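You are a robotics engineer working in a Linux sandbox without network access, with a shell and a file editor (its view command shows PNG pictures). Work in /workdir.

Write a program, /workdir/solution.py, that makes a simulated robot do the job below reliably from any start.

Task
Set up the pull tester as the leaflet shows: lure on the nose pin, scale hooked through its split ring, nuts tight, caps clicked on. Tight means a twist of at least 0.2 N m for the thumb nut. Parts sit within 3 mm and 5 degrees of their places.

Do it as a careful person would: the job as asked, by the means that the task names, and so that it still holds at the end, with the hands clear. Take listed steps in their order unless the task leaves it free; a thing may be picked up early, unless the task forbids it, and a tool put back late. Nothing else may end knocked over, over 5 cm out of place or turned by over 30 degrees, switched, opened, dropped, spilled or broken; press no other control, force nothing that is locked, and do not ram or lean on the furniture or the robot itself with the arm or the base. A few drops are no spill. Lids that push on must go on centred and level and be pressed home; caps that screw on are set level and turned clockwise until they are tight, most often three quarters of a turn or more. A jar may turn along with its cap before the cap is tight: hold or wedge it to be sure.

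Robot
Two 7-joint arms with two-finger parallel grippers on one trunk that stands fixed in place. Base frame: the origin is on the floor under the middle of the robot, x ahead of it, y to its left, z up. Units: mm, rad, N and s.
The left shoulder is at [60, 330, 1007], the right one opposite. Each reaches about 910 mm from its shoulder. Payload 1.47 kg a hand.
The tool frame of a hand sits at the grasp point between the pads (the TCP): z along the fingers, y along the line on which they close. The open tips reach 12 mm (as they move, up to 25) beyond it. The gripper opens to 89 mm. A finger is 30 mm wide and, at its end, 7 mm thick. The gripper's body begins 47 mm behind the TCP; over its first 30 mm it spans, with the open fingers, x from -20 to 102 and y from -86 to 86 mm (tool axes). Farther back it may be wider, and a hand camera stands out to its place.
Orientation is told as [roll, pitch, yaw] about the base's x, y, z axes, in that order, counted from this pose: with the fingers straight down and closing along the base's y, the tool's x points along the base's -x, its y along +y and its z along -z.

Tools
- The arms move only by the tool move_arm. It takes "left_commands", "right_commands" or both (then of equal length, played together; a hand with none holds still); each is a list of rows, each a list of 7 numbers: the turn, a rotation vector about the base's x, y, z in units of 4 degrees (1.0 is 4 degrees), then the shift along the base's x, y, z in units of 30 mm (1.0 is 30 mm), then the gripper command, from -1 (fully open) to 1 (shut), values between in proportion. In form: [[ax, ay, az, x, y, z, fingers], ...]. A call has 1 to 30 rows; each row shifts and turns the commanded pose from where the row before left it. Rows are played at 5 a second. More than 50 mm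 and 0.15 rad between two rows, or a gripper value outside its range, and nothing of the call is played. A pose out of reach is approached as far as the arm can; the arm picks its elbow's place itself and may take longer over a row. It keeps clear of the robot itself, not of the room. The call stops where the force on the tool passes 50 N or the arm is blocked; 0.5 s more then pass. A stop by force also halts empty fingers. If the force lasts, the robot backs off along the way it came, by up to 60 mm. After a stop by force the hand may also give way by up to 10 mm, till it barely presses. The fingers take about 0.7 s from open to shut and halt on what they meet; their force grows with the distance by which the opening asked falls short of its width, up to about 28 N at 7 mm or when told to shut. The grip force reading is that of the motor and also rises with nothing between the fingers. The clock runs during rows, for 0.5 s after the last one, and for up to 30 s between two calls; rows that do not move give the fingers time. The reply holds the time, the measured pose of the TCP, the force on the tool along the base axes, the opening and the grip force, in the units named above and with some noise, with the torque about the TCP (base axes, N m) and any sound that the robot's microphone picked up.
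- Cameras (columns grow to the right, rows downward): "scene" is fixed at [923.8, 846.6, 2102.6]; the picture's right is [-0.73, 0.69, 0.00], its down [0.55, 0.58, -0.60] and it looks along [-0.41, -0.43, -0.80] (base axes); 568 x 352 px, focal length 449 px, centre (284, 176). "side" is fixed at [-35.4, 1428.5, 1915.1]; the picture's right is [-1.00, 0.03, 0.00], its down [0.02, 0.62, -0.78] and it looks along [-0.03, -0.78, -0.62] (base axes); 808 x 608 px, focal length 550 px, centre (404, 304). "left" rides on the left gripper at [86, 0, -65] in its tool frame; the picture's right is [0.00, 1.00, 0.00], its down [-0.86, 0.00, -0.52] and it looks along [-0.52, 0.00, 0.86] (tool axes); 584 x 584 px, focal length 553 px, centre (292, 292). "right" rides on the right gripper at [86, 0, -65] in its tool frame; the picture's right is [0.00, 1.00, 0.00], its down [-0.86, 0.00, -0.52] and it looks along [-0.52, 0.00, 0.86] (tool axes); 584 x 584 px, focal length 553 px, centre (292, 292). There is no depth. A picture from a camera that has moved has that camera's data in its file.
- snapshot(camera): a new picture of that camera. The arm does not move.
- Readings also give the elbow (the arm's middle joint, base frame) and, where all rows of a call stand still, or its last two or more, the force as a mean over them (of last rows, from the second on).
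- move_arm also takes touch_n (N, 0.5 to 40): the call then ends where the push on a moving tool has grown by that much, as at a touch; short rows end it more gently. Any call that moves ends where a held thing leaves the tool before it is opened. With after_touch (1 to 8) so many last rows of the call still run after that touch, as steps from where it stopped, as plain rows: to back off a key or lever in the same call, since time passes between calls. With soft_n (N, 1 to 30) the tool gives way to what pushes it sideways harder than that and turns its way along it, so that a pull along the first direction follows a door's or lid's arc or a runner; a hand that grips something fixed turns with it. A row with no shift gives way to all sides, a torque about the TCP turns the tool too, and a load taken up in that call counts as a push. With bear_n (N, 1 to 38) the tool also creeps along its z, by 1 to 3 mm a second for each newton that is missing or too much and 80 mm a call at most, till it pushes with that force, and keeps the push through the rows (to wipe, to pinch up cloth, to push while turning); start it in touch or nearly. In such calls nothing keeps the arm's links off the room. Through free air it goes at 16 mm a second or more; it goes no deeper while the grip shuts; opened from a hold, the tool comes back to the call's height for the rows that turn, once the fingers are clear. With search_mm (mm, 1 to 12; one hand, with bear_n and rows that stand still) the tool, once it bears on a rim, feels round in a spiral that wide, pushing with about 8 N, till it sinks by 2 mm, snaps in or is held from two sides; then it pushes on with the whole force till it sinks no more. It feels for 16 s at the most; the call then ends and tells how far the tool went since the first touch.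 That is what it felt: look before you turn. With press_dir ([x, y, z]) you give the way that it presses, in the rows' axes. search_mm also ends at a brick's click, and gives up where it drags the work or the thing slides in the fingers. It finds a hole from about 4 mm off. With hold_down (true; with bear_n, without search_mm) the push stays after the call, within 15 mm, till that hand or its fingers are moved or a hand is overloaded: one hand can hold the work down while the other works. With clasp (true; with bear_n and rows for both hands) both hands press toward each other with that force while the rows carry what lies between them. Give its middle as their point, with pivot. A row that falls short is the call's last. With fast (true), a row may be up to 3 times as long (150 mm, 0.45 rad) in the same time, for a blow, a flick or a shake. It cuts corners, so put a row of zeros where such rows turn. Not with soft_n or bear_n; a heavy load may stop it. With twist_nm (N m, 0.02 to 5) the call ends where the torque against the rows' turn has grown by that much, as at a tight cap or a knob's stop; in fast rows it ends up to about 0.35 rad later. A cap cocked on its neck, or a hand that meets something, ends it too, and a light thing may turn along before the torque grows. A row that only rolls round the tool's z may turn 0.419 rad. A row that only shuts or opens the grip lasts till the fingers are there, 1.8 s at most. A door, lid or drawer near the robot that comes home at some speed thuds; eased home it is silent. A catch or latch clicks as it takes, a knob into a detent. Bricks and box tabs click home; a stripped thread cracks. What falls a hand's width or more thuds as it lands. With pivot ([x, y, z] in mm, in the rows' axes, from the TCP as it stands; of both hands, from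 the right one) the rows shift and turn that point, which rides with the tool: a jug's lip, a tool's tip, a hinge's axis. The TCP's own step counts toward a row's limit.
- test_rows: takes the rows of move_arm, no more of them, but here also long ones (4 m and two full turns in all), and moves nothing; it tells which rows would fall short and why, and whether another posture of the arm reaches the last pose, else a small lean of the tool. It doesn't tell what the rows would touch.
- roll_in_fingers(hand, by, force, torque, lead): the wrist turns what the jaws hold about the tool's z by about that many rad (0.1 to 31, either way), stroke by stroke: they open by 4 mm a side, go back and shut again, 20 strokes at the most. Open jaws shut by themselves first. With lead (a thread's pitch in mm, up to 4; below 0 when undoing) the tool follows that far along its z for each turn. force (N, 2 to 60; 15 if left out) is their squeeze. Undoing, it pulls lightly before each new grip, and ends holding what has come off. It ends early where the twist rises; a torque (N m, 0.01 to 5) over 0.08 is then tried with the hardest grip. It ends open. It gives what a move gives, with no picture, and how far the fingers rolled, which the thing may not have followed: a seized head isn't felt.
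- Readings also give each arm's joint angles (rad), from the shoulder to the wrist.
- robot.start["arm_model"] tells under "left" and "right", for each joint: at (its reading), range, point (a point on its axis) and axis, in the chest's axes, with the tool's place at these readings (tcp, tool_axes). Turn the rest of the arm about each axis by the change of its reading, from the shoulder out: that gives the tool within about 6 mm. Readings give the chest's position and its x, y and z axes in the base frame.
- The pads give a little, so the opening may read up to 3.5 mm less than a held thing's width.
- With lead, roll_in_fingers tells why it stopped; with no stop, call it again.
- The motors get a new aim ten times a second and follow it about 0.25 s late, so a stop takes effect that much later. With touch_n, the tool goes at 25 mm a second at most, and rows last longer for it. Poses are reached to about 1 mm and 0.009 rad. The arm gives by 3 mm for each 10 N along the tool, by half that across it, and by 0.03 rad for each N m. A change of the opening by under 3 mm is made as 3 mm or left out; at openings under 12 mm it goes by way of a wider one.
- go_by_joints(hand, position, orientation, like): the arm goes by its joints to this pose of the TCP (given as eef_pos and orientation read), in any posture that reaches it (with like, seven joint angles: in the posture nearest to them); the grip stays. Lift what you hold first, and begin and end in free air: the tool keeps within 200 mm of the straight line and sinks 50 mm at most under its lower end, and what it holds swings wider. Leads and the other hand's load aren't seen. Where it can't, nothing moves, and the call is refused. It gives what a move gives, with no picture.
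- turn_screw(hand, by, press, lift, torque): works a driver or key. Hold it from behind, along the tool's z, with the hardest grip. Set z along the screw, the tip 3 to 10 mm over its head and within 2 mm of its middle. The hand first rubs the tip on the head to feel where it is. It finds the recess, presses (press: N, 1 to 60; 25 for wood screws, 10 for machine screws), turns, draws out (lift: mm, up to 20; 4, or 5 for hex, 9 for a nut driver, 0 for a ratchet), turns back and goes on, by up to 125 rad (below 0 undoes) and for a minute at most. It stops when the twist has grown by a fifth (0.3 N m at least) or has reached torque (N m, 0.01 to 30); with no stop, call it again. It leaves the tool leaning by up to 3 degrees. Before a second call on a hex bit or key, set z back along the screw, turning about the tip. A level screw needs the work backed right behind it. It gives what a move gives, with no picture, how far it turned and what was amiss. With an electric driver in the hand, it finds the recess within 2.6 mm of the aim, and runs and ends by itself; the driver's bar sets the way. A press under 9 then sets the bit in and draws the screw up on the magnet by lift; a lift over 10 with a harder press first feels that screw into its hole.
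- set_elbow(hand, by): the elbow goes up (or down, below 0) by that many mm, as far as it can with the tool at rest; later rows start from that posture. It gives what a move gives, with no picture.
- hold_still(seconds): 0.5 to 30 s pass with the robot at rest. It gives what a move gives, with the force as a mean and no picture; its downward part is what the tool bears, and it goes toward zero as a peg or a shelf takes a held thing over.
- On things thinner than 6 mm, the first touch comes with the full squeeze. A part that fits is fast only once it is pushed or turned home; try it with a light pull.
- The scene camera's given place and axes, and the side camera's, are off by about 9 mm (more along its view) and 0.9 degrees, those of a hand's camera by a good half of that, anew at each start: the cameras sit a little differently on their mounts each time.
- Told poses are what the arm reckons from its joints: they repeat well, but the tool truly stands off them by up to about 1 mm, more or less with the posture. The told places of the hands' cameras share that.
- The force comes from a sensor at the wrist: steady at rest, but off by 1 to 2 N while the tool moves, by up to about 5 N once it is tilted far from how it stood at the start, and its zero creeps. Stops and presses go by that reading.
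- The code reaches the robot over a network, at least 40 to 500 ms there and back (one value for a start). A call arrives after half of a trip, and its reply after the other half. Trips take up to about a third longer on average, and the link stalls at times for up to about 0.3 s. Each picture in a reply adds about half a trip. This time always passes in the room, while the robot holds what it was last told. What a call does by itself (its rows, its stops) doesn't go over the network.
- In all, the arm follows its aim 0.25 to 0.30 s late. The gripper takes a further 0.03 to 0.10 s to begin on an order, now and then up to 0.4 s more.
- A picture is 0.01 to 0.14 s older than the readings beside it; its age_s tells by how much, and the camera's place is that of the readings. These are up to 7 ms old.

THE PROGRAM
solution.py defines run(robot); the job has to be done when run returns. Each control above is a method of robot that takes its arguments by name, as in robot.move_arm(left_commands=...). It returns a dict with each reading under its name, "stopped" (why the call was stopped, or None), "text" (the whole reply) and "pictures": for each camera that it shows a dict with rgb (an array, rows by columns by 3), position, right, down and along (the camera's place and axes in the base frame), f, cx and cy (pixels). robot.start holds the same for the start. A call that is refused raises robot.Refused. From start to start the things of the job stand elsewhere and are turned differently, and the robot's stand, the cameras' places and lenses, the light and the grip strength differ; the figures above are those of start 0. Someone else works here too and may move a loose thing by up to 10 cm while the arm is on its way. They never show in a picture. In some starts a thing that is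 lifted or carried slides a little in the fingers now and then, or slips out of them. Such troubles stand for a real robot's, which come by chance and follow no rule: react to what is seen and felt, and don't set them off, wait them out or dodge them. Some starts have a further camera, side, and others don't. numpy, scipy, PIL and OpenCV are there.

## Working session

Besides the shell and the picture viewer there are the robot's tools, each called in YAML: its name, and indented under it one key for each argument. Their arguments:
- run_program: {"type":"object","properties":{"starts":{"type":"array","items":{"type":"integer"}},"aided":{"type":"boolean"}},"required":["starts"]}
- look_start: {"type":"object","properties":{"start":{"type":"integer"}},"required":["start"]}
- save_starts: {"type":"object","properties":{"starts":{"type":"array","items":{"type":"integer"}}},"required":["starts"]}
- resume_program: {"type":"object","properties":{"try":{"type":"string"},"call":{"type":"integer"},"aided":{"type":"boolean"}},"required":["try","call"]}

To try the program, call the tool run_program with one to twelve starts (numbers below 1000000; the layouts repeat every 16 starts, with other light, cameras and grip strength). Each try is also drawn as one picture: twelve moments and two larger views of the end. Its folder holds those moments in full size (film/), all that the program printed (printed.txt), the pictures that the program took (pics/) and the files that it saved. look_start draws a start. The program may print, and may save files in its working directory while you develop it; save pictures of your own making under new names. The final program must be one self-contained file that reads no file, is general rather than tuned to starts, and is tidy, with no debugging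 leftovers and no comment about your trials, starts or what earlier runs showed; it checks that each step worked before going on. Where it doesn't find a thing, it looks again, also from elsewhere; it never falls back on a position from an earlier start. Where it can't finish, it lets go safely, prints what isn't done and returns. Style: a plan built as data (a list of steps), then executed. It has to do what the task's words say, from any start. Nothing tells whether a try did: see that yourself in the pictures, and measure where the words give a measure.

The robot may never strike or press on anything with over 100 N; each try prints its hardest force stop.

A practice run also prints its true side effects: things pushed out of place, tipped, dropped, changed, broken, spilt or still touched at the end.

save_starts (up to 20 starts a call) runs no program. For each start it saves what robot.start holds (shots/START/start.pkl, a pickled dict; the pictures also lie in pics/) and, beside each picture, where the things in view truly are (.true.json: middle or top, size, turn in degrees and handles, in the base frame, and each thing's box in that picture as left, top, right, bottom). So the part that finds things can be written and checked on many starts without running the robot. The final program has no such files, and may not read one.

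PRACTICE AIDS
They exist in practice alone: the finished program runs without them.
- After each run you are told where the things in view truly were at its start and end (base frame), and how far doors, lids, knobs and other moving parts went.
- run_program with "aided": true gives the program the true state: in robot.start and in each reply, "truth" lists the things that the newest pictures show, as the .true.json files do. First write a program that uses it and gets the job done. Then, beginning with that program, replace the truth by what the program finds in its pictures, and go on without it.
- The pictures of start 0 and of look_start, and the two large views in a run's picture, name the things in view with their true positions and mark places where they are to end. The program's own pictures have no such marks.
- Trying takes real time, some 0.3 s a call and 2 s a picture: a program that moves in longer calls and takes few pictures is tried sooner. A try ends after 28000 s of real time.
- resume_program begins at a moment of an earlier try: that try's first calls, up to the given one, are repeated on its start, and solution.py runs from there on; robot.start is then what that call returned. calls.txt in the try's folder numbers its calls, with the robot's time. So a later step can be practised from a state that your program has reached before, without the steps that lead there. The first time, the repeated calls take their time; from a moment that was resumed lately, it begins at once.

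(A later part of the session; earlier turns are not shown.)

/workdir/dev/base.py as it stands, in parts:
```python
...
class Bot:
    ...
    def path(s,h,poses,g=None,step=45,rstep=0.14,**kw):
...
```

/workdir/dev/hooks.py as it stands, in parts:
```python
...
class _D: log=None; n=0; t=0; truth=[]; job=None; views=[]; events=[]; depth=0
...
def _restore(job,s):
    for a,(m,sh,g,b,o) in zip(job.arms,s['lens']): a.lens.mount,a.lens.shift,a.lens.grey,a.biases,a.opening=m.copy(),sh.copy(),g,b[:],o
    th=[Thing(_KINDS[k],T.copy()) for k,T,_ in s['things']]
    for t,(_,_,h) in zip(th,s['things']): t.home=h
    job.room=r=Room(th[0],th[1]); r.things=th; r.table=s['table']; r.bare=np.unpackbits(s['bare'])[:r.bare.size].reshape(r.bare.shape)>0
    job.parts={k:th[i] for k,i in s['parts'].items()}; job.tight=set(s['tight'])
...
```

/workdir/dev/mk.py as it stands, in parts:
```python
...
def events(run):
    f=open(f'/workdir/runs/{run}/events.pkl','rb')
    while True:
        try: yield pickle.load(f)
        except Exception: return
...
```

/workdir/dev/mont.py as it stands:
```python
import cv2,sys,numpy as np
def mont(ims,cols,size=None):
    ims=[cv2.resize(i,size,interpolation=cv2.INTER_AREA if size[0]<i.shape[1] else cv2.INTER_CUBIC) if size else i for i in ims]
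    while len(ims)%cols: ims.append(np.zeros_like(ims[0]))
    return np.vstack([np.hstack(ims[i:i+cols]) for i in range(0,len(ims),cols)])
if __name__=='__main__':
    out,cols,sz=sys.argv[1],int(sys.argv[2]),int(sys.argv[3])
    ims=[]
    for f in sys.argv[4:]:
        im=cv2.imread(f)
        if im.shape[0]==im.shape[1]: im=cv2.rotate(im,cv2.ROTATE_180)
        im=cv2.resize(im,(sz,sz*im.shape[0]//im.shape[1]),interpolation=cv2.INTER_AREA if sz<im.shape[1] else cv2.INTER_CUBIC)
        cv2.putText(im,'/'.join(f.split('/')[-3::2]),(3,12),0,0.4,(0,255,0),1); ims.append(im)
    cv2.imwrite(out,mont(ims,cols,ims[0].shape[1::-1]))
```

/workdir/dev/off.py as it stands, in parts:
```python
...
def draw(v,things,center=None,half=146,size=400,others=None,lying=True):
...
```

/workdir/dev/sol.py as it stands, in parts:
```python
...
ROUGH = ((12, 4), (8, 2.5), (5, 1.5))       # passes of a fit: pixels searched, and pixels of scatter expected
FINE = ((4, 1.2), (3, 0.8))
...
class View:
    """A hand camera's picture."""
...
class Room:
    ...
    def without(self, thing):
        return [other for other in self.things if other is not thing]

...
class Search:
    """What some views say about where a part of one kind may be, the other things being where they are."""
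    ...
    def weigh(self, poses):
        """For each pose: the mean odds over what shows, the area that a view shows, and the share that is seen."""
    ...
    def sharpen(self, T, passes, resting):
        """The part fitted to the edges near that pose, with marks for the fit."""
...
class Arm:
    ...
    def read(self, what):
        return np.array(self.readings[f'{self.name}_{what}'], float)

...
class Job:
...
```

```bash
cd /workdir && cat src/d_search.py
```

```text
# ---------------------------------------------------------------------------
# Finding things by their colours
# ---------------------------------------------------------------------------

# Against the board's grey, as logarithms: lightness, red over green, green over blue; then the spread of each.
COLOURS = {
    'wood': [(0.0, 0.28, 0.40, 0.3, 0.045, 0.06), (-0.35, 0.37, 0.47, 0.5, 0.06, 0.09)],
    'grey': [(0.0, 0.0, 0.0, 0.25, 0.035, 0.035)],
    'blue': [(-0.2, -0.10, -0.11, 0.25, 0.05, 0.05)],
    'cloth': [(-0.45, -0.42, -0.10, 0.35, 0.12, 0.07)],
    'white': [(0.9, 0.0, 0.05, 0.2, 0.05, 0.06), (0.3, 0.06, 0.11, 0.4, 0.04, 0.05)],
    'black': [(-1.3, 0.04, 0.03, 0.45, 0.08, 0.09), (-1.4, 0.17, 0.19, 0.35, 0.07, 0.08)],
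    'steel': [(-0.8, -0.1, -0.1, 0.5, 0.15, 0.15), (0.6, 0.0, 0.0, 0.5, 0.05, 0.06), (-0.1, 0.06, 0.08, 0.45, 0.06, 0.08)],
    'paper': [(0.45, 0.10, 0.14, 0.3, 0.05, 0.05), (-0.9, -0.02, 0.02, 0.45, 0.12, 0.14)],
    'red': [(-0.65, 1.53, 0.12, 0.4, 0.18, 0.08)],
    'orange': [(0.2, 0.76, 0.54, 0.2, 0.11, 0.09), (-0.3, 0.93, 0.74, 0.45, 0.09, 0.13)],
    'amber': [(-0.4, 0.64, 0.78, 0.35, 0.13, 0.17), (-0.55, 0.74, 1.1, 0.35, 0.09, 0.18)],
    'brass': [(-0.3, 0.40, 1.2, 0.4, 0.06, 0.2), (0.85, 0.0, 0.6, 0.2, 0.06, 0.3),
              (0.45, 0.18, 1.08, 0.25, 0.12, 0.2), (-1.1, 0.42, 1.05, 0.35, 0.13, 0.32)],
    'dial': [(0.6, 0.14, 0.6, 0.2, 0.07, 0.15), (0.2, 0.27, 0.98, 0.3, 0.08, 0.16), (-0.6, 0.35, 1.0, 0.5, 0.1, 0.3)],
    'yellow': [(0.3, 0.25, 1.15, 0.2, 0.08, 0.22), (-0.25, 0.35, 1.37, 0.45, 0.06, 0.18)],
    'belly': [(-0.25, 0.21, 0.8, 0.35, 0.16, 0.14), (-1.0, 0.1, 0.45, 0.6, 0.15, 0.28)],
    'back': [(-1.3, -0.22, 0.39, 0.45, 0.2, 0.18), (-1.5, 0.0, 0.1, 0.5, 0.1, 0.1)],
}
SHINY = ('brass', 'dial', 'steel')
TABLE_HEIGHT = 740.0
WORKSPACE = ((700, 0), (420, 850))


def colour_odds(view, room):
    """For each colour, a picture of the log odds (within -2 and 2) that a pixel has it."""
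    if view.colours is None:
        r, g, b = np.log(np.float32(view.small / view.lens.grey + 0.08)).transpose(2, 0, 1)
        features = ((r + g + b) / 3, r - g, g - b)
        likely = {name: sum(np.exp(-0.5 * sum(((f - m) / s) ** 2 for f, m, s in zip(features, row[:3], row[3:])))
                            / math.prod(row[3:]) for row in rows) / len(rows) for name, rows in COLOURS.items()}
        board, bed = (np.float32(view.cover(thing.shape.solids, thing.T, 2)) for thing in (room.board, room.bed))
        common = {'wood': 1, 'grey': board, 'blue': bed, 'cloth': 0.3 * (1 - board)}
        shares = {name: likely[name] * common.get(name, 0.04) for name in COLOURS}
        total = sum(shares.values())
        view.colours = {name: np.float16(np.clip(np.log((likely[name] + 0.01) / (total - shares[name] + 1)), -2, 2))
                        for name in COLOURS}
        for name in SHINY:
            view.colours[name][(view.small.min(-1) > 175) & (r + g + b > 1.5) & (view.colours[name] < 1)] = 1
        view.colours['any'] = np.zeros(r.shape, np.float16)
    return view.colours


class Grid:
    """Square cells on the table."""

    def __init__(self, middle, half, cell):
        self.origin, self.cell = np.subtract(middle[:2], half), cell
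        self.shape = tuple(int(2 * h / cell) + 1 for h in half)

    def points(self, z):
        cells = np.indices(self.shape).transpose(1, 2, 0)
        return np.dstack([self.origin + cells * self.cell, np.full(self.shape, z)])

    def index(self, points):
        cells = np.rint((points[..., :2] - self.origin) / self.cell).astype(int)
        return np.clip(cells[..., 0], 0, self.shape[0] - 1), np.clip(cells[..., 1], 0, self.shape[1] - 1)

    def chart(self, views, pictures, z):
        """The mean of the views' pictures over the level z, and where it is known; the last channel weighs them."""
        points = self.points(z)
        total = sum(cv2.remap(picture, np.float32(view.project(points) / 2 - 0.25), None, cv2.INTER_LINEAR)
                    for view, picture in zip(views, pictures))
        return total[..., :-1] / np.maximum(total[..., -1:], 1), np.minimum(total[..., -1], 1)


class Ground(Grid):
    """The height of the table and of these things on it."""

    def __init__(self, table, things):
        super().__init__(*WORKSPACE, 1.0)
        self.table, self.grown = table, {0: np.full(self.shape, table, np.float32)}
        for thing in things:
            for corners, planes in thing.shape.solids:
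                self.add(apply(thing.T, corners), planes @ inv(thing.T))
            wires = apply(thing.T, thing.shape.rounds[:, :3])
            np.maximum.at(self.grown[0], self.index(wires), wires[:, 2])

    def add(self, corners, planes):
        cells = np.column_stack(self.index(corners))
        low, high = cells.min(0), cells.max(0) + 1
        inside = np.zeros(high - low, np.uint8)
        cv2.fillConvexPoly(inside, cv2.convexHull(np.int32(cells - low)[:, ::-1]), 1)
        x, y = (self.origin[i] + np.arange(low[i], high[i]) for i in range(2))
        top = np.min([-(a * x[:, None] + b * y + d) / c for a, b, c, d in planes if c > 0.2], axis=0)
        window = self.grown[0][low[0]:high[0], low[1]:high[1]]
        np.maximum(window, inside * np.clip(top, corners[:, 2].min(), corners[:, 2].max()), out=window)

    def height(self, points, grow=0):
        """The height under the points, with all outlines grown (or shrunk) by so many mm."""
        if grow not in self.grown:
            self.grown[grow] = (cv2.dilate if grow > 0 else cv2.erode)(self.grown[0], disc(abs(grow)))
        return self.grown[grow][self.index(points)]

    def gap(self, points, grow=0):
        """By how much the lowest of the points (last axis but one) clears the ground."""
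        return (points[..., 2] - self.height(points, grow)).min(-1)

    def space(self, room):
        """For each cell, how far the bare table or the bare board reaches around it."""
        if 'space' not in self.grown:
            bare = cv2.erode(np.uint8(room.bare), disc(4))[room.grid.index(self.points(0))]
            levels = (bare & (np.abs(self.grown[0] - z) < 0.5) for z in (room.table, room.table + BOARD_THICKNESS))
            self.grown['space'] = sum(cv2.distanceTransform(level, cv2.DIST_L2, 3) for level in levels)
        return self.grown['space']

    def drop(self, points, poses, grow=-4):
        return shifted(poses, -self.gap(apply(poses, points), grow)[..., None] * EZ)


def disc(radius):
    return cv2.getStructuringElement(cv2.MORPH_ELLIPSE, (2 * radius + 1,) * 2)


def slide(chart, template):
    return cv2.filter2D(np.float32(chart), -1, np.float32(template), borderType=cv2.BORDER_CONSTANT)


def find_board(views):
    """The pose of the board, which with the bed on it is the one large thing that is not the table's warm colour."""
    grid, pictures = Grid(*WORKSPACE, 4.0), []
    for view in views:
        warmth = np.log((view.small[..., 0] + 6.0) / (view.small[..., 2] + 6.0))
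        shown = ~view.fingers(6)
        cold = np.clip(np.percentile(warmth[shown], 85) - warmth, 0, 1)
        pictures.append(np.float32(np.dstack([cold * shown, shown])))
    cold, known = grid.chart(views, pictures, TABLE_HEIGHT + 15)
    best, cells = (0, None), Grid((0, 0), (280, 400), grid.cell).points(0)
    for yaw in np.radians(np.arange(-24, 25, 3)):
        local = cells @ rot(yaw * EZ)
        on_board = (np.abs(local[..., :2]) < (120, 350)).all(-1)
        on_bed = (np.abs(local - BED_ON_BOARD)[..., :2] < (50, 180)).all(-1)
        template = 0.66 * on_board + 0.3 * on_bed
        gain = 2 * slide(cold[..., 0], template) - slide(known, template ** 2)
        share = gain.max() / (template ** 2).sum()
        if share > best[0]:
            place = grid.points(TABLE_HEIGHT + BOARD_THICKNESS)[np.unravel_index(gain.argmax(), gain.shape)]
            best = (share, pose(place, rot(yaw * EZ)))
    return best[1] if best[0] > 0.45 else None


def board_grey(views, board, bed):
    points = apply(board.T, board.shape.patches[(board.shape.colours == 'grey') & (board.shape.patches[:, 5] > 0), :3])
    samples = []
    for view in views:
        pixels = view.project(points)
        u, v = (pixels[view.inside(pixels, 10) & ~view.hidden(points, [bed])] / 2).astype(int).T
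        samples.append(view.small[v, u])
    return np.median(np.vstack(samples), axis=0)


class Room:
    """All that has been found: the furniture of the job, the parts, and the stretch of table that parts may lie on."""

    def __init__(self, board, bed):
        self.board, self.bed, self.things = board, bed, [board, bed]
        self.table = board.T[2, 3] - BOARD_THICKNESS
        self.grid = Grid(*WORKSPACE, 4.0)
        self.bare = np.ones(self.grid.shape, bool)

    def without(self, thing):
        return [other for other in self.things if other is not thing]

    def fixed(self):
        return [thing for thing in self.things if thing.home is not None or not thing.kind.holds]

    def loose(self):
        return [thing for thing in self.things if thing.home is None and thing.kind.holds]

    def level(self):
        """Takes the heights of board, table and leaflet from the bed, whose edges are the sharpest."""
        self.table = self.bed.T[2, 3] - BED_THICKNESS - BOARD_THICKNESS
        for thing in self.without(self.bed):
            thing.T[2, 3] = self.table + BOARD_THICKNESS * (thing is self.board)

    def add_leaflet(self, views):
        behind = self.board.T @ pose([(255, y, -BOARD_THICKNESS) for y in (-120, 0, 120)])
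        leaflet = Thing(LEAFLET, Search(LEAFLET, views, self, []).climb(behind, 22, 0.06, 0, 11)[0])
        fit(views, {leaflet: [5, 5, 0.01, 1e-4, 1e-4, 0.03]}, self.things, ROUGH)
        self.things.append(leaflet)

    def chart_table(self, views):
        """Keeps the board and the wood around it, and so leaves out the floor, the wall and large things."""
        pictures = []
        for view in views:
            shown = ~np.any([view.fingers(2)] + [view.cover(thing.shape.solids, thing.T, 2) for thing in self.fixed()], 0)
            pictures.append(np.float32(np.dstack([(colour_odds(view, self)['wood'] > 0) * shown, shown])))
        wood = self.grid.chart(views, pictures, self.table)[0][..., 0] > 0.4
        wood = cv2.morphologyEx(np.uint8(wood), cv2.MORPH_OPEN, disc(2)) > 0
        on_board = (np.abs(apply(inv(self.board.T), self.grid.points(0))[..., :2]) < (135, 365)).all(-1)
        self.bare = cv2.erode(cv2.morphologyEx(np.uint8(wood | on_board), cv2.MORPH_CLOSE, disc(12)), disc(1)) > 0

    def off_table(self, view):
        v, u = np.indices(view.small.shape[:2]) * 2 + 0.5
        rays = np.dstack([u - view.centre[0], v - view.centre[1], np.full(u.shape, view.f)]) @ view.T[:3, :3].T
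        hits = view.eye + rays * (self.table - view.eye[2]) / np.minimum(rays[..., 2:], -1)
        return ~self.bare[self.grid.index(hits)]


class Search:
    """What some views say about where a part of one kind may be, the other things being where they are."""

    def __init__(self, kind, views, room, others):
        self.kind, self.room, self.others = kind, room, others
        self.ground = Ground(room.table, [thing for thing in room.fixed() if thing in others])
        self.names, codes = np.unique(kind.shape.colours, return_inverse=True)
        self.random = np.random.default_rng(0)
        areas, count = kind.shape.patches[:, 6], 2000 if kind is LEAFLET else 240
        picked = np.searchsorted(np.cumsum(areas), (np.arange(count) + self.random.random(count)) / count * areas.sum())
        self.patches, self.codes, self.area = kind.shape.patches[picked], codes[picked], areas.sum() / count
        self.pictures = {view: self.evidence(view) for view in views}

    def evidence(self, view):
        """The odds for each of the part's colours, and as last channel how much a pixel counts."""
        odds = colour_odds(view, self.room)
        picture = np.float32(np.dstack([odds[name] for name in self.names] + [odds['any'] + 1]))
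        for thing in self.others:
            if thing.kind is not BOARD and view.inside(view.project(thing.middle), -400):
                solids = thing.shape.solids[thing.kind is BED:]
                picture[view.cover(solids, thing.T, 2)] = np.append(np.full(len(self.names), -0.1), 0.2)
        picture[view.fingers(2) | self.room.off_table(view)] = 0
        picture[[0, -1]] = picture[:, [0, -1]] = 0
        return picture

    def seeing(self, points):
        return [view for view in self.pictures if view.inside(view.project(points), 5).any()]

    def weigh(self, poses):
        """For each pose: the mean odds over what shows, the area that a view shows, and the share that is seen."""
        points = apply(poses, self.patches[:, :3])
        normals = self.patches[:, 3:6] @ np.swapaxes(poses[..., :3, :3], -1, -2)
        odds, area, looks = np.zeros((3,) + points.shape[:-1])
        for view in self.seeing(points[..., ::24, :]):
            facing = np.maximum(dot(normals, unit(view.eye - points)), 0) * self.area
            u, v = np.moveaxis(np.clip(view.project(points) / 2 + 0.25, 0, view.size // 2 - 1).astype(int), -1, 0)
            counts = self.pictures[view][v, u, -1]
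            odds += self.pictures[view][v, u, self.codes] * facing
            area += counts * facing
            looks += counts
        odds, area = dot(odds, 1 / np.maximum(looks, 1)), dot(area, 1 / np.maximum(looks, 1))
        return odds / np.maximum(area, 1), area, np.minimum(looks, 1).mean(-1)

    def score(self, poses):
        odds, area, _ = self.weigh(poses)
        return np.sqrt(area) * (odds - 1 + np.cos(self.kind.leaning(poses)))

    def climb(self, poses, shift, turn, tilt, rounds):
        """Improves each pose by trying many near it, and nearer with each round. Returns them best first."""
        parents = np.repeat(poses[:, None], 4, axis=1)
        for narrow in 0.75 ** np.arange(rounds):
            tried = np.tile(parents, (1, 9, 1, 1))
            steps = self.random.normal(size=tried.shape[:2] + (6,)) * narrow * [shift, shift, 0, tilt, tilt, turn]
            steps *= self.random.random(steps.shape) < 0.6
            steps[:, :4] = 0
            tried = shifted(turned(tried, steps[..., 3:], apply(tried, self.kind.middle)), steps[..., :3])
            tried = self.ground.drop(self.kind.shape.skin, tried)
            scores = self.score(tried)
            parents = np.take_along_axis(tried, np.argsort(-scores, axis=1)[:, :4, None, None], axis=1)
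        return parents[np.argsort(-scores.max(1)), 0]

    def guesses(self, middle, half):
        """The part lying in each of its ways, turned to fit best, at the strongest patches of its telling colours."""
        kind, grid = self.kind, Grid(middle, half, 4.0)
        telling = ~np.isin(self.names, ('any', 'steel'))
        marked = self.patches[telling[self.codes], :3]
        anchor, size = marked.mean(0), norm(marked.std(0))
        pictures = [np.dstack([np.maximum(picture[..., :-1][..., telling].max(-1), 0), picture[..., -1]])
                    for picture in self.pictures.values()]
        chart = grid.chart(self.pictures, pictures, self.room.table + 20)[0][..., 0]
        heat = cv2.GaussianBlur(chart, (0, 0), 0.6 * size / grid.cell, borderType=cv2.BORDER_CONSTANT)
        peaks = np.argwhere((heat == cv2.dilate(heat, disc(4))) & (heat > max(0.08, 0.3 * heat.max())))
        found = []
        for peak in sorted(peaks, key=lambda peak: -heat[tuple(peak)])[:5]:
            R = rot(np.outer(np.arange(24) * PI / 12, EZ)) @ np.array(kind.rests)[:, None]
            poses = self.ground.drop(kind.shape.skin, pose(np.append(grid.origin + grid.cell * peak, 0) - R @ anchor, R))
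            scores = self.score(poses)
            found += [(row.max(), turns[row.argmax()]) for row, turns in zip(scores, poses)]
        return np.array([T for _, T in sorted(found, key=lambda pair: -pair[0])[:8]]).reshape(-1, 4, 4)

    def rested(self, T):
        """The pose that the part tips into from this one, its middle staying over the same spot."""
        turns = np.arange(13) * 2.4
        ways = np.column_stack([np.cos(turns), np.sin(turns), 0 * turns]) * (turns > 0)[:, None]
        angle = 0.06
        for _ in range(30):
            tried = self.ground.drop(self.kind.shape.cloud, turned(T, angle * ways, apply(T, self.kind.middle)), -1)
            best = (apply(tried, self.kind.middle)[:, 2] + 0.02 * (turns > 0)).argmin()
            T, angle, ways = tried[best], angle * (1 if best else 0.5), ways @ rot(0.3 * EZ)
            if angle < 0.01:
                break
        return T

    def sharpen(self, T, passes, resting):
        """The part fitted to the edges near that pose, with marks for the fit."""
        thing = Thing(self.kind, self.rested(self.kind.levelled(T)) if resting else T)
        views = self.seeing(apply(T, thing.shape.hull))
        flat = resting and self.kind.leaning(thing.T) < 0.04
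        if flat:
            thing.T = self.ground.drop(thing.shape.cloud, self.kind.levelled(thing.T), -1)
        rise, tilt = (0.2, 0.002) if flat else (0.7, 0.04) if resting else (2, 0.1)
        fit(views, {thing: [3, 3, rise, tilt, tilt, 0.2]}, self.others, passes)
        borne, due = support(views, thing, self.others)
        odds, area, thing.seen = self.weigh(thing.T)
        cloud = apply(thing.T, thing.shape.cloud)
        afloat = max(self.ground.gap(cloud, -1), -self.ground.gap(cloud, -4))
        thing.odds, thing.borne = odds, borne / max(due, 1)
        thing.merit = (((1 + 0.06 * resting) * borne - 0.33 * due) / max(len(views), 1) + 0.015 * odds * area
                       - 2 * np.clip(afloat - 1, 0, 3) + 2 * thing.T[2, 2])
        return thing

    def settle(self, poses):
        """The best of these poses and of their twins, or None if it does not look like the part."""
        merit = operator.attrgetter('merit')
        best = max((self.sharpen(T, ROUGH[1:] + FINE, resting) for T in poses for resting in (False, True)), key=merit)
        tilted = self.kind.leaning(best.T) > 0.04
        best = max([best] + [self.sharpen(best.T @ twin, ROUGH[1:] + FINE, not tilted) for twin in self.kind.twins], key=merit)
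        best = max([best] + [self.sharpen(best.T, ROUGH[2:] + FINE, resting) for resting in (False, True)], key=merit)
        return best if best.odds > 0.3 and best.borne > 0.25 else None

    def find(self, middle, half, known=()):
        poses = self.guesses(middle, half)
        if len(poses):
            poses = self.climb(self.climb(poses, 6, 0.2, 0.2, 3)[:4], 3, 0.12, 0.15, 8)
            scores = self.score(poses)
            poses = poses[scores >= scores[0] - 0.3 * abs(scores[0])]
        poses = [*poses, *known]
        return self.settle(poses) if poses else None


def confirm(thing, view, room):
    """Whether one more view shows the part where its earlier views did; if so, it is fitted to them all."""
    others, again = room.without(thing), Thing(thing.kind, thing.T)
    tilt = 0.03 if thing.kind.leaning(thing.T) > 0.02 else 0.002
    fit(thing.views + [view], {again: [1, 1, 0.3, tilt, tilt, 0.02]}, others, ROUGH[1:] + FINE)
    fit([view], {again: [0.5, 0.5, 0.1, 0.002, 0.002, 0.005]}, others, ROUGH[2:] + FINE)
    borne, due = support([view], again, others)
    odds = Search(thing.kind, [view], room, others).weigh(again.T)[0]
    thing.T = again.T
    return odds > 0 and borne > 0.15 * due


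def find_in_hand(view, thing, others):
    """The pose of a held part, which may have slid or turned between the pads."""
    axes, pads = view.tool[:3, :3], apply(view.tool, 16 * EZ)
    slides = [(0, 0, 0)] + [(x * i, z * i, turn * i) for x, z, turn in ((4, 0, 0), (0, 4, 0), (0, 0, 0.15)) for i in SIDES]
    free = 0.05 if thing.kind is LURE else 0.008
    found = []
    for x, z, turn in slides:
        guess = Thing(thing.kind, shifted(turned(thing.T, axes @ (0, turn, 0), pads), axes @ (x, 0, z)))
        fit([view], {guess: [1.5, 0.4, 1.5, free, 0.03, free]}, others, ROUGH + FINE, axes, lying=False)
        borne, due = support([view], guess, others)
        found.append(((borne - 0.2 * due) * (1 if x or z or turn else 1.15), guess.T))
    return max(found, key=operator.itemgetter(0))[1]
```

run_program:
  starts: [0]
  aided: true

```text
start 0: the program ran to its end; ended at 1531 s after 1075 calls; force stops 0; side effects: none; picture: runs/010_start0/film.png
truly, at the start (base frame, mm): lure cradle middle [755.0, 275.0, 758.0], turned -90.0 degrees; striped pike lure middle [576.0, 291.0, 759.0], turned -139.0 degrees; clamp bridge middle [595.0, 165.0, 763.0], turned 72.0 degrees; pull lever middle [559.0, -9.0, 767.0], turned -166.0 degrees; brass spring scale middle [710.0, -352.0, 757.0], turned -85.0 degrees; grooved guard post middle [625.0, -10.0, 780.0], turned -90.0 degrees; grooved guard post middle [675.0, -161.0, 780.0], turned -85.0 degrees; amber guard middle [620.0, -155.0, 781.0], turned -90.0 degrees; thumb nut middle [663.0, 309.0, 757.0], turned -102.0 degrees; thumb nut middle [739.0, 356.0, 747.0], turned 77.0 degrees; pivot cap middle [609.0, -390.0, 748.0], turned 109.0 degrees; peg cap middle [585.0, -317.0, 758.0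], turned 163.0 degrees
truly, at the end (base frame, mm): lure cradle middle [754.0, 101.0, 772.0], turned -90.0 degrees; striped pike lure middle [757.0, 97.0, 785.0], turned -89.0 degrees; clamp bridge middle [755.0, 101.0, 789.0], turned 90.0 degrees; pull lever middle [559.0, -9.0, 767.0], turned -166.0 degrees; brass spring scale middle [710.0, -352.0, 757.0], turned -85.0 degrees; grooved guard post middle [625.0, -10.0, 780.0], turned -90.0 degrees; grooved guard post middle [675.0, -161.0, 780.0], turned -85.0 degrees; amber guard middle [620.0, -155.0, 781.0], turned -90.0 degrees; thumb nut middle [663.0, 309.0, 757.0], turned -102.0 degrees; thumb nut middle [739.0, 356.0, 747.0], turned 77.0 degrees
bridge: the bridge is not to be found
bridge: the bridge is not to be found
bridge: the bridge is not to be found
bridge: the bridge is not to be found
bridge: the bridge is not to be found
bridge: the bridge is not to be found
bridge: the bridge is not to be found
bridge: the bridge is not to be found
bridge: the bridge is not to be found
bridge: the bridge is not to be found
bridge: the bridge is not to be found
Stopped: the bridge could not be fitted.
Not done: bridge, far nut, near nut, lever, pivot cap, scale, peg cap, left post, right post, guard
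```

```bash
cd /workdir; head -70 runs/010_start0/mylog.txt | cut -c1-220; ls -la runs/010_start0 | head -20; du -sh runs; df -h /workdir | tail -1
```

```text
54 90s 40c found cradle [756. 275. 756.] tilt 0 2.0/0.71
54 90s 40c found scale [ 710. -357.  761.] tilt 4 1.5/0.64
54 90s 40c found lever [566. -21. 756.] tilt 16 1.1/0.56
54 90s 40c found bridge [596. 165. 765.] tilt 0 1.8/0.65
54 90s 40c found lure [584. 299. 758.] tilt 2 0.8/0.65
54 90s 40c found guard [ 620. -156.  781.] tilt 0 0.6/0.54
54 90s 40c found post [626. -11. 781.] tilt 0 1.4/0.62
54 90s 40c found post [ 675. -162.  780.] tilt 0 0.8/0.59
54 90s 40c found thumb nut [740. 356. 749.] tilt 0 1.3/0.76
54 90s 40c found thumb nut [664. 309. 759.] tilt 0 1.4/0.73
54 90s 40c found peg cap [ 585. -318.  758.] tilt 0 1.6/0.68
54 90s 40c found pivot cap [ 609. -391.  748.] tilt 0 1.6/0.63
54 90s 40c lens [array([-1.1, -1.9, -4.9, -1.2, -0.8, 11.7,  0.4, -0.4,  1. ]), array([-0.5,  4.3,  2.4, -6.9, -7.1, -3.2,  0.2,  0. , -0.9])] bed [755.55  -7.44 764.48] missing []
54 90s 40c ===== cradle
60 118s 43c refit cradle at [754.9 275.3 757.6] tilt 0.2 /0 err [-0.1  0.3 -0.4] dyaw -0 moved 1.4
60 118s 43c refit thumb nut at [739.  356.6 746.5] tilt 0.0 /0 err [-0.   0.6 -0.5] dyaw 0 moved 1.2
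60 118s 44c refit thumb nut at [662.8 309.5 756.7] tilt 0.0 /0 err [-0.2  0.5 -0.3] dyaw 0 moved 1.1
60 118s 44c carry left w 56 lean 10>10 tip [-0.2  0.   7. ] last
72 141s 46c bed moved [-0.7   0.29 -0.03 -0.19] now [754.85  -7.15 764.45]
72 141s 46c load slid [ 0.8 -0.2 -0.4] [0.1 0.5 0.2] off [ 1.4 -0.9 58.5] [ 0.4 -0.6 -0.4]
76 148s 46c load slid [-0.1 -0.  -0. ] [-0.1 -0.2 -0. ] off [-0.2  0.2 -0.6] [-0.1  0.3  0. ]
85 160s 48c bed moved [ 0.02 -0.63 -0.19 -0.03] now [755.29  -7.71 764.27]
85 160s 49c refit cradle at [755.   99.7 772.1] tilt 0.3 /0 err [ 1.  -1.3  0.1] dyaw -0 moved 0.6
85 160s 49c sits? off [-0.6  0.4 -0.6] [0.1 0.3 0.1]
85 160s 49c ===== lure
91 170s 52c refit lure at [575.8 291.2 757.6] tilt 0.1 /0 err [-0.2  0.2 -1.4] dyaw -0 moved 0.8
91 170s 52c carry left w 27.6 lean -10>-10 tip [ 0.  23.1 -0.3] last
95 180s 53c confirm True [-0.5 -0.3  0.5]
103 195s 54c bed moved [-0.82  0.17 -0.08  0.02] now [754.47  -7.54 764.19]
103 195s 54c load slid [ 1.1 -0.3 -1. ] [ 0.1  0.3 -0.2] off [ 0.7  1.  18.1] [0.2 0.2 0.4]
107 200s 54c load slid [ 1.1  0.1 -1.4] [ 0.3  0.2 -0.2] off [0.7 1.5 0.9] [0.4 0.4 0.1]
116 213s 56c bed moved [ 0.35  0.87 -0.21 -0.32] now [754.74  -7.   763.93]
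116 213s 57c refit lure at [755.8  96.2 783.3] tilt 1.7 /0 err [ 0.8  0.2 -1.7] dyaw 0 moved 3.2
116 213s 57c sits? off [ 0.  -1.1 -1.5] [0.8 1.5 0.7]
116 213s 57c ===== bridge
122 221s 58c bed moved [-0.3  -0.55  0.02 -0.15] now [754.44  -7.55 763.95]
122 221s 59c refit bridge at [594.7 165.4 763.2] tilt 0.0 /0 err [-0.3  0.4  0.2] dyaw -0 moved 1.1
122 221s 59c refit lever at [558.8  -9.5 766.7] tilt 14.4 /16 err [-0.2 -0.5 -0.3] dyaw -0 moved 2.3
122 221s 60c refit post at [625.2 -13.3 780.5] tilt 0.0 /0 err [ 0.2 -3.3  0.5] dyaw 97 BAD moved 2.8
122 221s 60c carry left w 21.8 lean 10>10 tip [-0.6  0.  18.7] last
126 231s 61c confirm True [ 0.5 -0.7 -0.3]
134 245s 62c bed moved [0.62 0.02 0.08 0.52] now [755.06  -7.54 764.02]
134 245s 62c load slid [ 0.4 -0.1  0. ] [-0.2  0.   0.1] off [ 0.8  0.2 46.4] [ 0.1 -0.2 -0.5]
137 257s 62c   > the left tool went since the first touch: [-1.2, 0.6, -0.2] / stopped in row 3 (left hand): it sank and bears again, or is held from two sides; the commanded pose is now the measured one
139 258s 63c load slid [-0.   0.   0.2] [-0.1  0.3 -0.1] off [0.3 0.6 0.7] [0.4 1.4 0.1]
148 270s 65c LOST bridge [755. 100. 791.]
151 276s 67c LOST bridge [755. 100. 791.]
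233 386s 85c SETBACK the bridge is not to be found
317 501s 104c SETBACK the bridge is not to be found
401 608s 122c SETBACK the bridge is not to be found
485 727s 145c SETBACK the bridge is not to be found
569 845s 162c SETBACK the bridge is not to be found
653 958s 182c SETBACK the bridge is not to be found
737 1073s 202c SETBACK the bridge is not to be found
821 1184s 219c SETBACK the bridge is not to be found
905 1298s 239c SETBACK the bridge is not to be found
989 1411s 261c SETBACK the bridge is not to be found
1073 1527s 281c SETBACK the bridge is not to be found
1073 1527s 281c SETBACK the bridge could not be fitted
1075 1531s 282c END
total 120696
drwxr-xr-x  4 agent agent      4096 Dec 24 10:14 .
drwxr-xr-x 23 agent agent      4096 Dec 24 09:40 ..
-rw-r--r--  1 agent agent     24350 Jan  1  1970 calls.txt
-rw-r--r--  1 agent agent 121823847 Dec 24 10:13 events.pkl
drwxr-xr-x  2 agent agent      4096 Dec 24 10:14 film
-rw-r--r--  1 agent agent   1493569 Jan  1  1970 film.png
-rw-r--r--  1 agent agent     88974 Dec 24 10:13 mycalls.txt
-rw-r--r--  1 agent agent      4186 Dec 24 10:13 mylog.txt
drwxr-xr-x  2 agent agent     24576 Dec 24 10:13 pics
-rw-r--r--  1 agent agent       559 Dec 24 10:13 printed.txt
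-rw-r--r--  1 agent agent     95156 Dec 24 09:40 solution.py
866M	runs
/dev/vda        252G  2.7G   79G   4% /
```

```bash
cd /workdir && cat > dev/rp.py <<'EOF'
"""offline replay helpers"""
from off import *
import sol,mk,glob
exec(open('/workdir/dev/hooks.py').read().split('def _event')[0])
class Run:
    def __init__(s,run,upto=10**9):
        if isinstance(run,int): run=os.path.basename(glob.glob('/workdir/runs/%03d_*'%run)[0])
        s.V={}; s.E=[]
        for e in mk.events(run):
            if e['what']=='view':
                s.V[e['n']]=e
                if e['n']>upto: break
            else: s.E.append(e)
    def ev(s,what,n,i=0): return [e for e in s.E if e['what']==what and e['state']['n']==n][i]
    def job(s,e):
        class R: start={'chest position':np.array([0,0,1006.9])}
        j=Job(R); _restore(j,e['state']); _D.truth=e['truth']; s.j=j; return j
    def view(s,n,j=None):
        e=s.V[n]; j=j or s.j; rgb=cv2.imdecode(e['png'],1)
        v=View(dict(e['pic'],rgb=rgb),j.arms[e['arm']=='right'].lens,e['bias'],e['w']); v.rgb=rgb; v.n=n; v.truth=e['truth']; return v
    def load(s,what,n,i=0):
        e=s.ev(what,n,i); j=s.job(e); V=[s.view(k) for k in e.get('views',[])]
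        return e,j,V,(j.room.things[e['thing']] if 'thing' in e else None)
cmp=_cmp; D=_D
def show(ims,f='/tmp/o.png',cols=3):
    while len(ims)%cols and len(ims)>cols: ims=ims+[ims[0]*0]
    cv2.imwrite(f,np.vstack([np.hstack(ims[i:i+cols]) for i in range(0,len(ims),cols)]))
EOF
cat > /tmp/a.py <<'EOF'
from rp import *
r=Run(10,160); e,j,V,t=r.load('refit',148)
s=Search(t.kind,V,j.room,j.room.without(t)); print(s.weigh(t.T))
x=s.sharpen(t.T,ROUGH+FINE,False); print(cmp(x),x.odds,x.borne,x.merit)
show([draw(v,[x],t.middle,others=j.room.without(t)) for v in V])
EOF
cd dev && PYTHONPATH=. timeout 300 python3 /tmp/a.py; sed -n 60,100p ../runs/010_start0/mycalls.txt | cut -c1-250
```

```text
81 156.8 mo l n1  [757.1, 127.4, 878.4] [0.241, 0.148, -3.105] F[-0.4, 0.0, 0.4] M[0.01, -0.05, 0.01] w88.9 0.0 
83 159.3 go l n0  [724.5, 79.2, 875.0] [-0.342, 0.218, 2.278] F[0.3, -0.6, 0.7] M[0.06, 0.09, 0.02] w88.9 0.1 
84 160.3 mo l n1  [724.6, 79.4, 874.7] [-0.34, 0.218, 2.281] F[0.3, -0.2, 0.8] M[0.03, 0.1, 0.0] w88.9 0.1 
86 164.6 go l n0  [592.8, 299.7, 868.8] [0.002, 0.091, 3.138] F[0.0, 0.1, 0.5] M[-0.01, 0.0, -0.01] w88.9 0.1 
87 165.5 mo l n1  [593.0, 299.3, 869.1] [0.0, 0.091, -3.138] F[0.7, 0.1, 0.5] M[-0.01, 0.1, 0.0] w88.9 0.0 
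89 168.9 go l n0  [583.9, 262.6, 863.7] [0.0, -0.161, 1.569] F[-0.3, 0.3, 0.5] M[-0.04, -0.06, -0.01] w88.9 0.1 
90 169.8 mo l n1  [583.8, 262.9, 863.6] [0.0, -0.161, 1.573] F[-0.2, 0.3, 0.5] M[-0.05, -0.03, -0.01] w88.9 0.0 
92 175.2 go l n0  [596.8, 309.4, 881.9] [0.002, -0.176, -2.433] F[-0.1, 0.2, 1.0] M[0.0, -0.03, 0.01] w88.9 0.0 
93 176.1 mo l n1  [596.5, 309.3, 881.7] [0.002, -0.176, -2.437] F[0.3, 0.2, 0.9] M[0.0, 0.02, 0.0] w88.9 0.1 
94 179.6 mo l n2 {'touch_n': 6} [595.9, 309.8, 812.6] [0.0, -0.176, -2.437] F[0.1, 0.4, 1.0] M[-0.03, -0.01, 0.02] w88.9 0.0 
96 181.4 mo l n1  [595.9, 309.9, 813.0] [0.002, -0.176, -2.428] F[-0.1, 0.0, 0.8] M[0.02, -0.04, 0.01] w36.1 0.1 
97 184.1 mo l n10 {'touch_n': 5} [595.3, 308.9, 781.1] [-0.007, -0.187, -2.435] F[0.1, 0.2, 0.4] M[-0.02, -0.01, 0.02] w36.1 0.2 
98 185.2 mo l n1  [595.3, 309.0, 781.1] [-0.007, -0.187, -2.435] F[-0.2, 0.4, 0.6] M[-0.04, -0.05, 0.02] w27.5 27.3 
99 187.9 mo l n10  [595.2, 308.9, 887.3] [-0.009, -0.185, -2.433] F[-0.1, 0.2, 0.2] M[-0.02, -0.02, 0.01] w27.5 27.6 
100 190.5 go l n0  [746.6, 126.0, 887.9] [-0.002, -0.181, -1.578] F[0.1, 0.2, 0.5] M[0.0, 0.02, 0.0] w27.5 27.9 
101 191.4 mo l n1  [746.6, 126.3, 887.8] [-0.002, -0.181, -1.578] F[0.0, 0.2, 0.1] M[-0.01, 0.01, 0.01] w27.5 27.8 
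102 194.7 mo l n2 {'touch_n': 6} [755.4, 123.8, 825.6] [0.0, -0.183, -1.569] F[0.3, 0.1, 1.1] M[0.03, 0.05, -0.01] w27.5 28.0 
104 196.5 mo l n1 {'touch_n': 6} [754.6, 123.2, 822.1] [0.007, -0.188, -1.58] F[-0.2, 0.2, 0.7] M[0.01, -0.03, 0.01] w27.5 27.8 
105 199.2 mo l n10 {'touch_n': 4} [755.4, 122.6, 807.2] [0.002, -0.183, -1.579] F[1.2, -0.1, 3.5] M[-0.01, 0.04, 0.01] w27.5 27.7 
106 200.1 mo l n1  [755.4, 122.6, 807.2] [0.002, -0.183, -1.579] F[1.2, -0.1, 3.4] M[0.01, 0.04, 0.01] w27.5 28.5 
108 201.9 mo l n1  [755.3, 122.8, 806.2] [0.002, -0.183, -1.579] F[0.3, 0.3, 2.9] M[0.01, -0.04, 0.01] w36.1 0.1 
109 204.5 mo l n9  [745.9, 125.7, 880.7] [0.002, -0.181, -1.578] F[0.1, 0.1, 0.6] M[0.03, 0.01, 0.0] w36.1 0.1 
110 206.1 mo l n1  [745.9, 125.3, 880.9] [0.002, -0.183, -1.579] F[-0.1, 0.1, 0.7] M[0.01, -0.01, 0.0] w88.9 0.1 
111 207.8 go l n0  [728.8, 112.4, 894.2] [0.241, 0.154, -1.532] F[0.2, -0.1, 1.0] M[0.0, 0.06, -0.01] w88.9 0.0 
112 208.8 mo l n1  [728.8, 112.1, 894.4] [0.239, 0.154, -1.532] F[-0.2, 0.2, 0.9] M[-0.04, 0.01, -0.03] w88.9 0.1 
114 211.8 go l n0  [715.1, 64.4, 880.2] [-0.517, 0.485, 2.882] F[0.4, 0.3, 1.1] M[-0.06, 0.11, -0.03] w88.9 0.0 
115 212.8 mo l n1  [714.8, 64.4, 879.6] [-0.516, 0.485, 2.885] F[-0.2, -0.1, 0.8] M[-0.02, 0.05, -0.03] w88.9 0.0 
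117 216.1 go l n0  [597.0, 138.6, 872.9] [-0.239, 0.157, 3.098] F[-0.4, -0.4, 1.3] M[0.0, -0.02, -0.03] w88.9 0.0 
118 217.0 mo l n1  [597.4, 139.0, 872.4] [-0.241, 0.154, 3.1] F[-0.1, 0.0, 0.9] M[-0.02, 0.0, -0.01] w88.9 0.2 
120 219.9 go l n0  [595.3, 202.2, 869.9] [-0.002, -0.157, -1.569] F[0.1, -0.2, 0.7] M[0.05, 0.02, -0.01] w88.9 0.0 
121 220.8 mo l n1  [595.1, 201.9, 869.5] [-0.001, -0.157, -1.574] F[0.2, 0.1, 0.9] M[0.01, 0.03, -0.01] w88.9 0.1 
123 226.9 go l n0  [590.7, 167.4, 881.9] [-0.002, 0.178, 2.817] F[-0.1, 0.4, 1.2] M[-0.03, 0.02, -0.02] w88.9 0.1 
124 227.8 mo l n1  [590.8, 167.4, 881.9] [-0.002, 0.178, 2.819] F[0.0, -0.1, 1.0] M[0.03, 0.03, -0.01] w88.9 0.1 
125 230.9 mo l n2 {'touch_n': 6} [590.6, 166.5, 822.3] [0.0, 0.171, 2.819] F[-0.2, 0.7, 1.0] M[-0.08, -0.01, -0.03] w88.9 0.1 
127 232.6 mo l n1  [590.7, 166.5, 822.7] [0.0, 0.171, 2.819] F[0.0, 0.5, 0.9] M[-0.06, 0.03, -0.03] w30.8 0.0 
128 235.4 mo l n10 {'touch_n': 5} [592.0, 166.8, 792.0] [0.0, 0.171, 2.819] F[0.4, -0.2, 0.8] M[0.05, 0.08, -0.01] w30.8 0.0 
129 236.5 mo l n1  [592.0, 167.0, 792.1] [0.0, 0.171, 2.819] F[0.2, 0.2, 0.9] M[0.01, 0.06, -0.02] w22.0 27.9 
130 239.2 mo l n10  [591.5, 166.9, 898.7] [0.0, 0.171, 2.819] F[0.5, 0.4, 0.2] M[-0.04, 0.1, -0.03] w22.0 28.1 
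131 241.7 go l n0  [751.6, 99.6, 898.4] [0.003, 0.178, 3.126] F[0.1, 0.1, 0.4] M[-0.01, 0.05, -0.02] w22.0 27.7 
132 242.6 mo l n1  [751.9, 100.1, 897.5] [0.003, 0.178, 3.126] F[0.4, 0.1, 0.0] M[0.0, 0.09, -0.03] w22.0 27.8 
133 244.7 mo l n1 {'touch_n': 6} [752.0, 100.0, 864.7] [-0.002, 0.171, 3.133] F[0.1, 0.1, 0.1] M[0.0, 0.04, -0.02] w22.0 27.7 Traceback (most recent call last):
  File "/tmp/a.py", line 1, in <module>
    from rp import *
  File "/workdir/dev/rp.py", line 2, in <module>
    from off import *
  File "/workdir/dev/off.py", line 3, in <module>
    from sol import *
  File "/workdir/dev/sol.py", line 7, in <module>
    import cv2
ModuleNotFoundError: No module named 'cv2'
```

View /tmp/o.png

```text
The path /tmp/o.png does not exist. Please provide a valid path.
```

```bash
cd /workdir/dev; echo $PYTHONPATH; cat > /workdir/dev/x <<'EOF'
#!/bin/bash
# x [timeout] < script
cd /workdir/dev; f=$(mktemp /tmp/xXXXX.py); (echo "import sys; sys.path.insert(0,'/workdir/dev')"; echo "from rp import *"; cat) > $f; timeout ${1:-500} python3 $f; rm $f
EOF
chmod +x x; ./x < /tmp/a.py
```

```text
(np.float64(-0.09791258076169247), np.float64(1073.1864508113058), np.float64(0.4800000051657359))
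bridge at [755.2 100.1 788.8] tilt 0.5 /0 err [ 0.2 -0.9 -0.2] dyaw 0 -0.020913359716429283 0.7037214122491585 86.12734832441109
```

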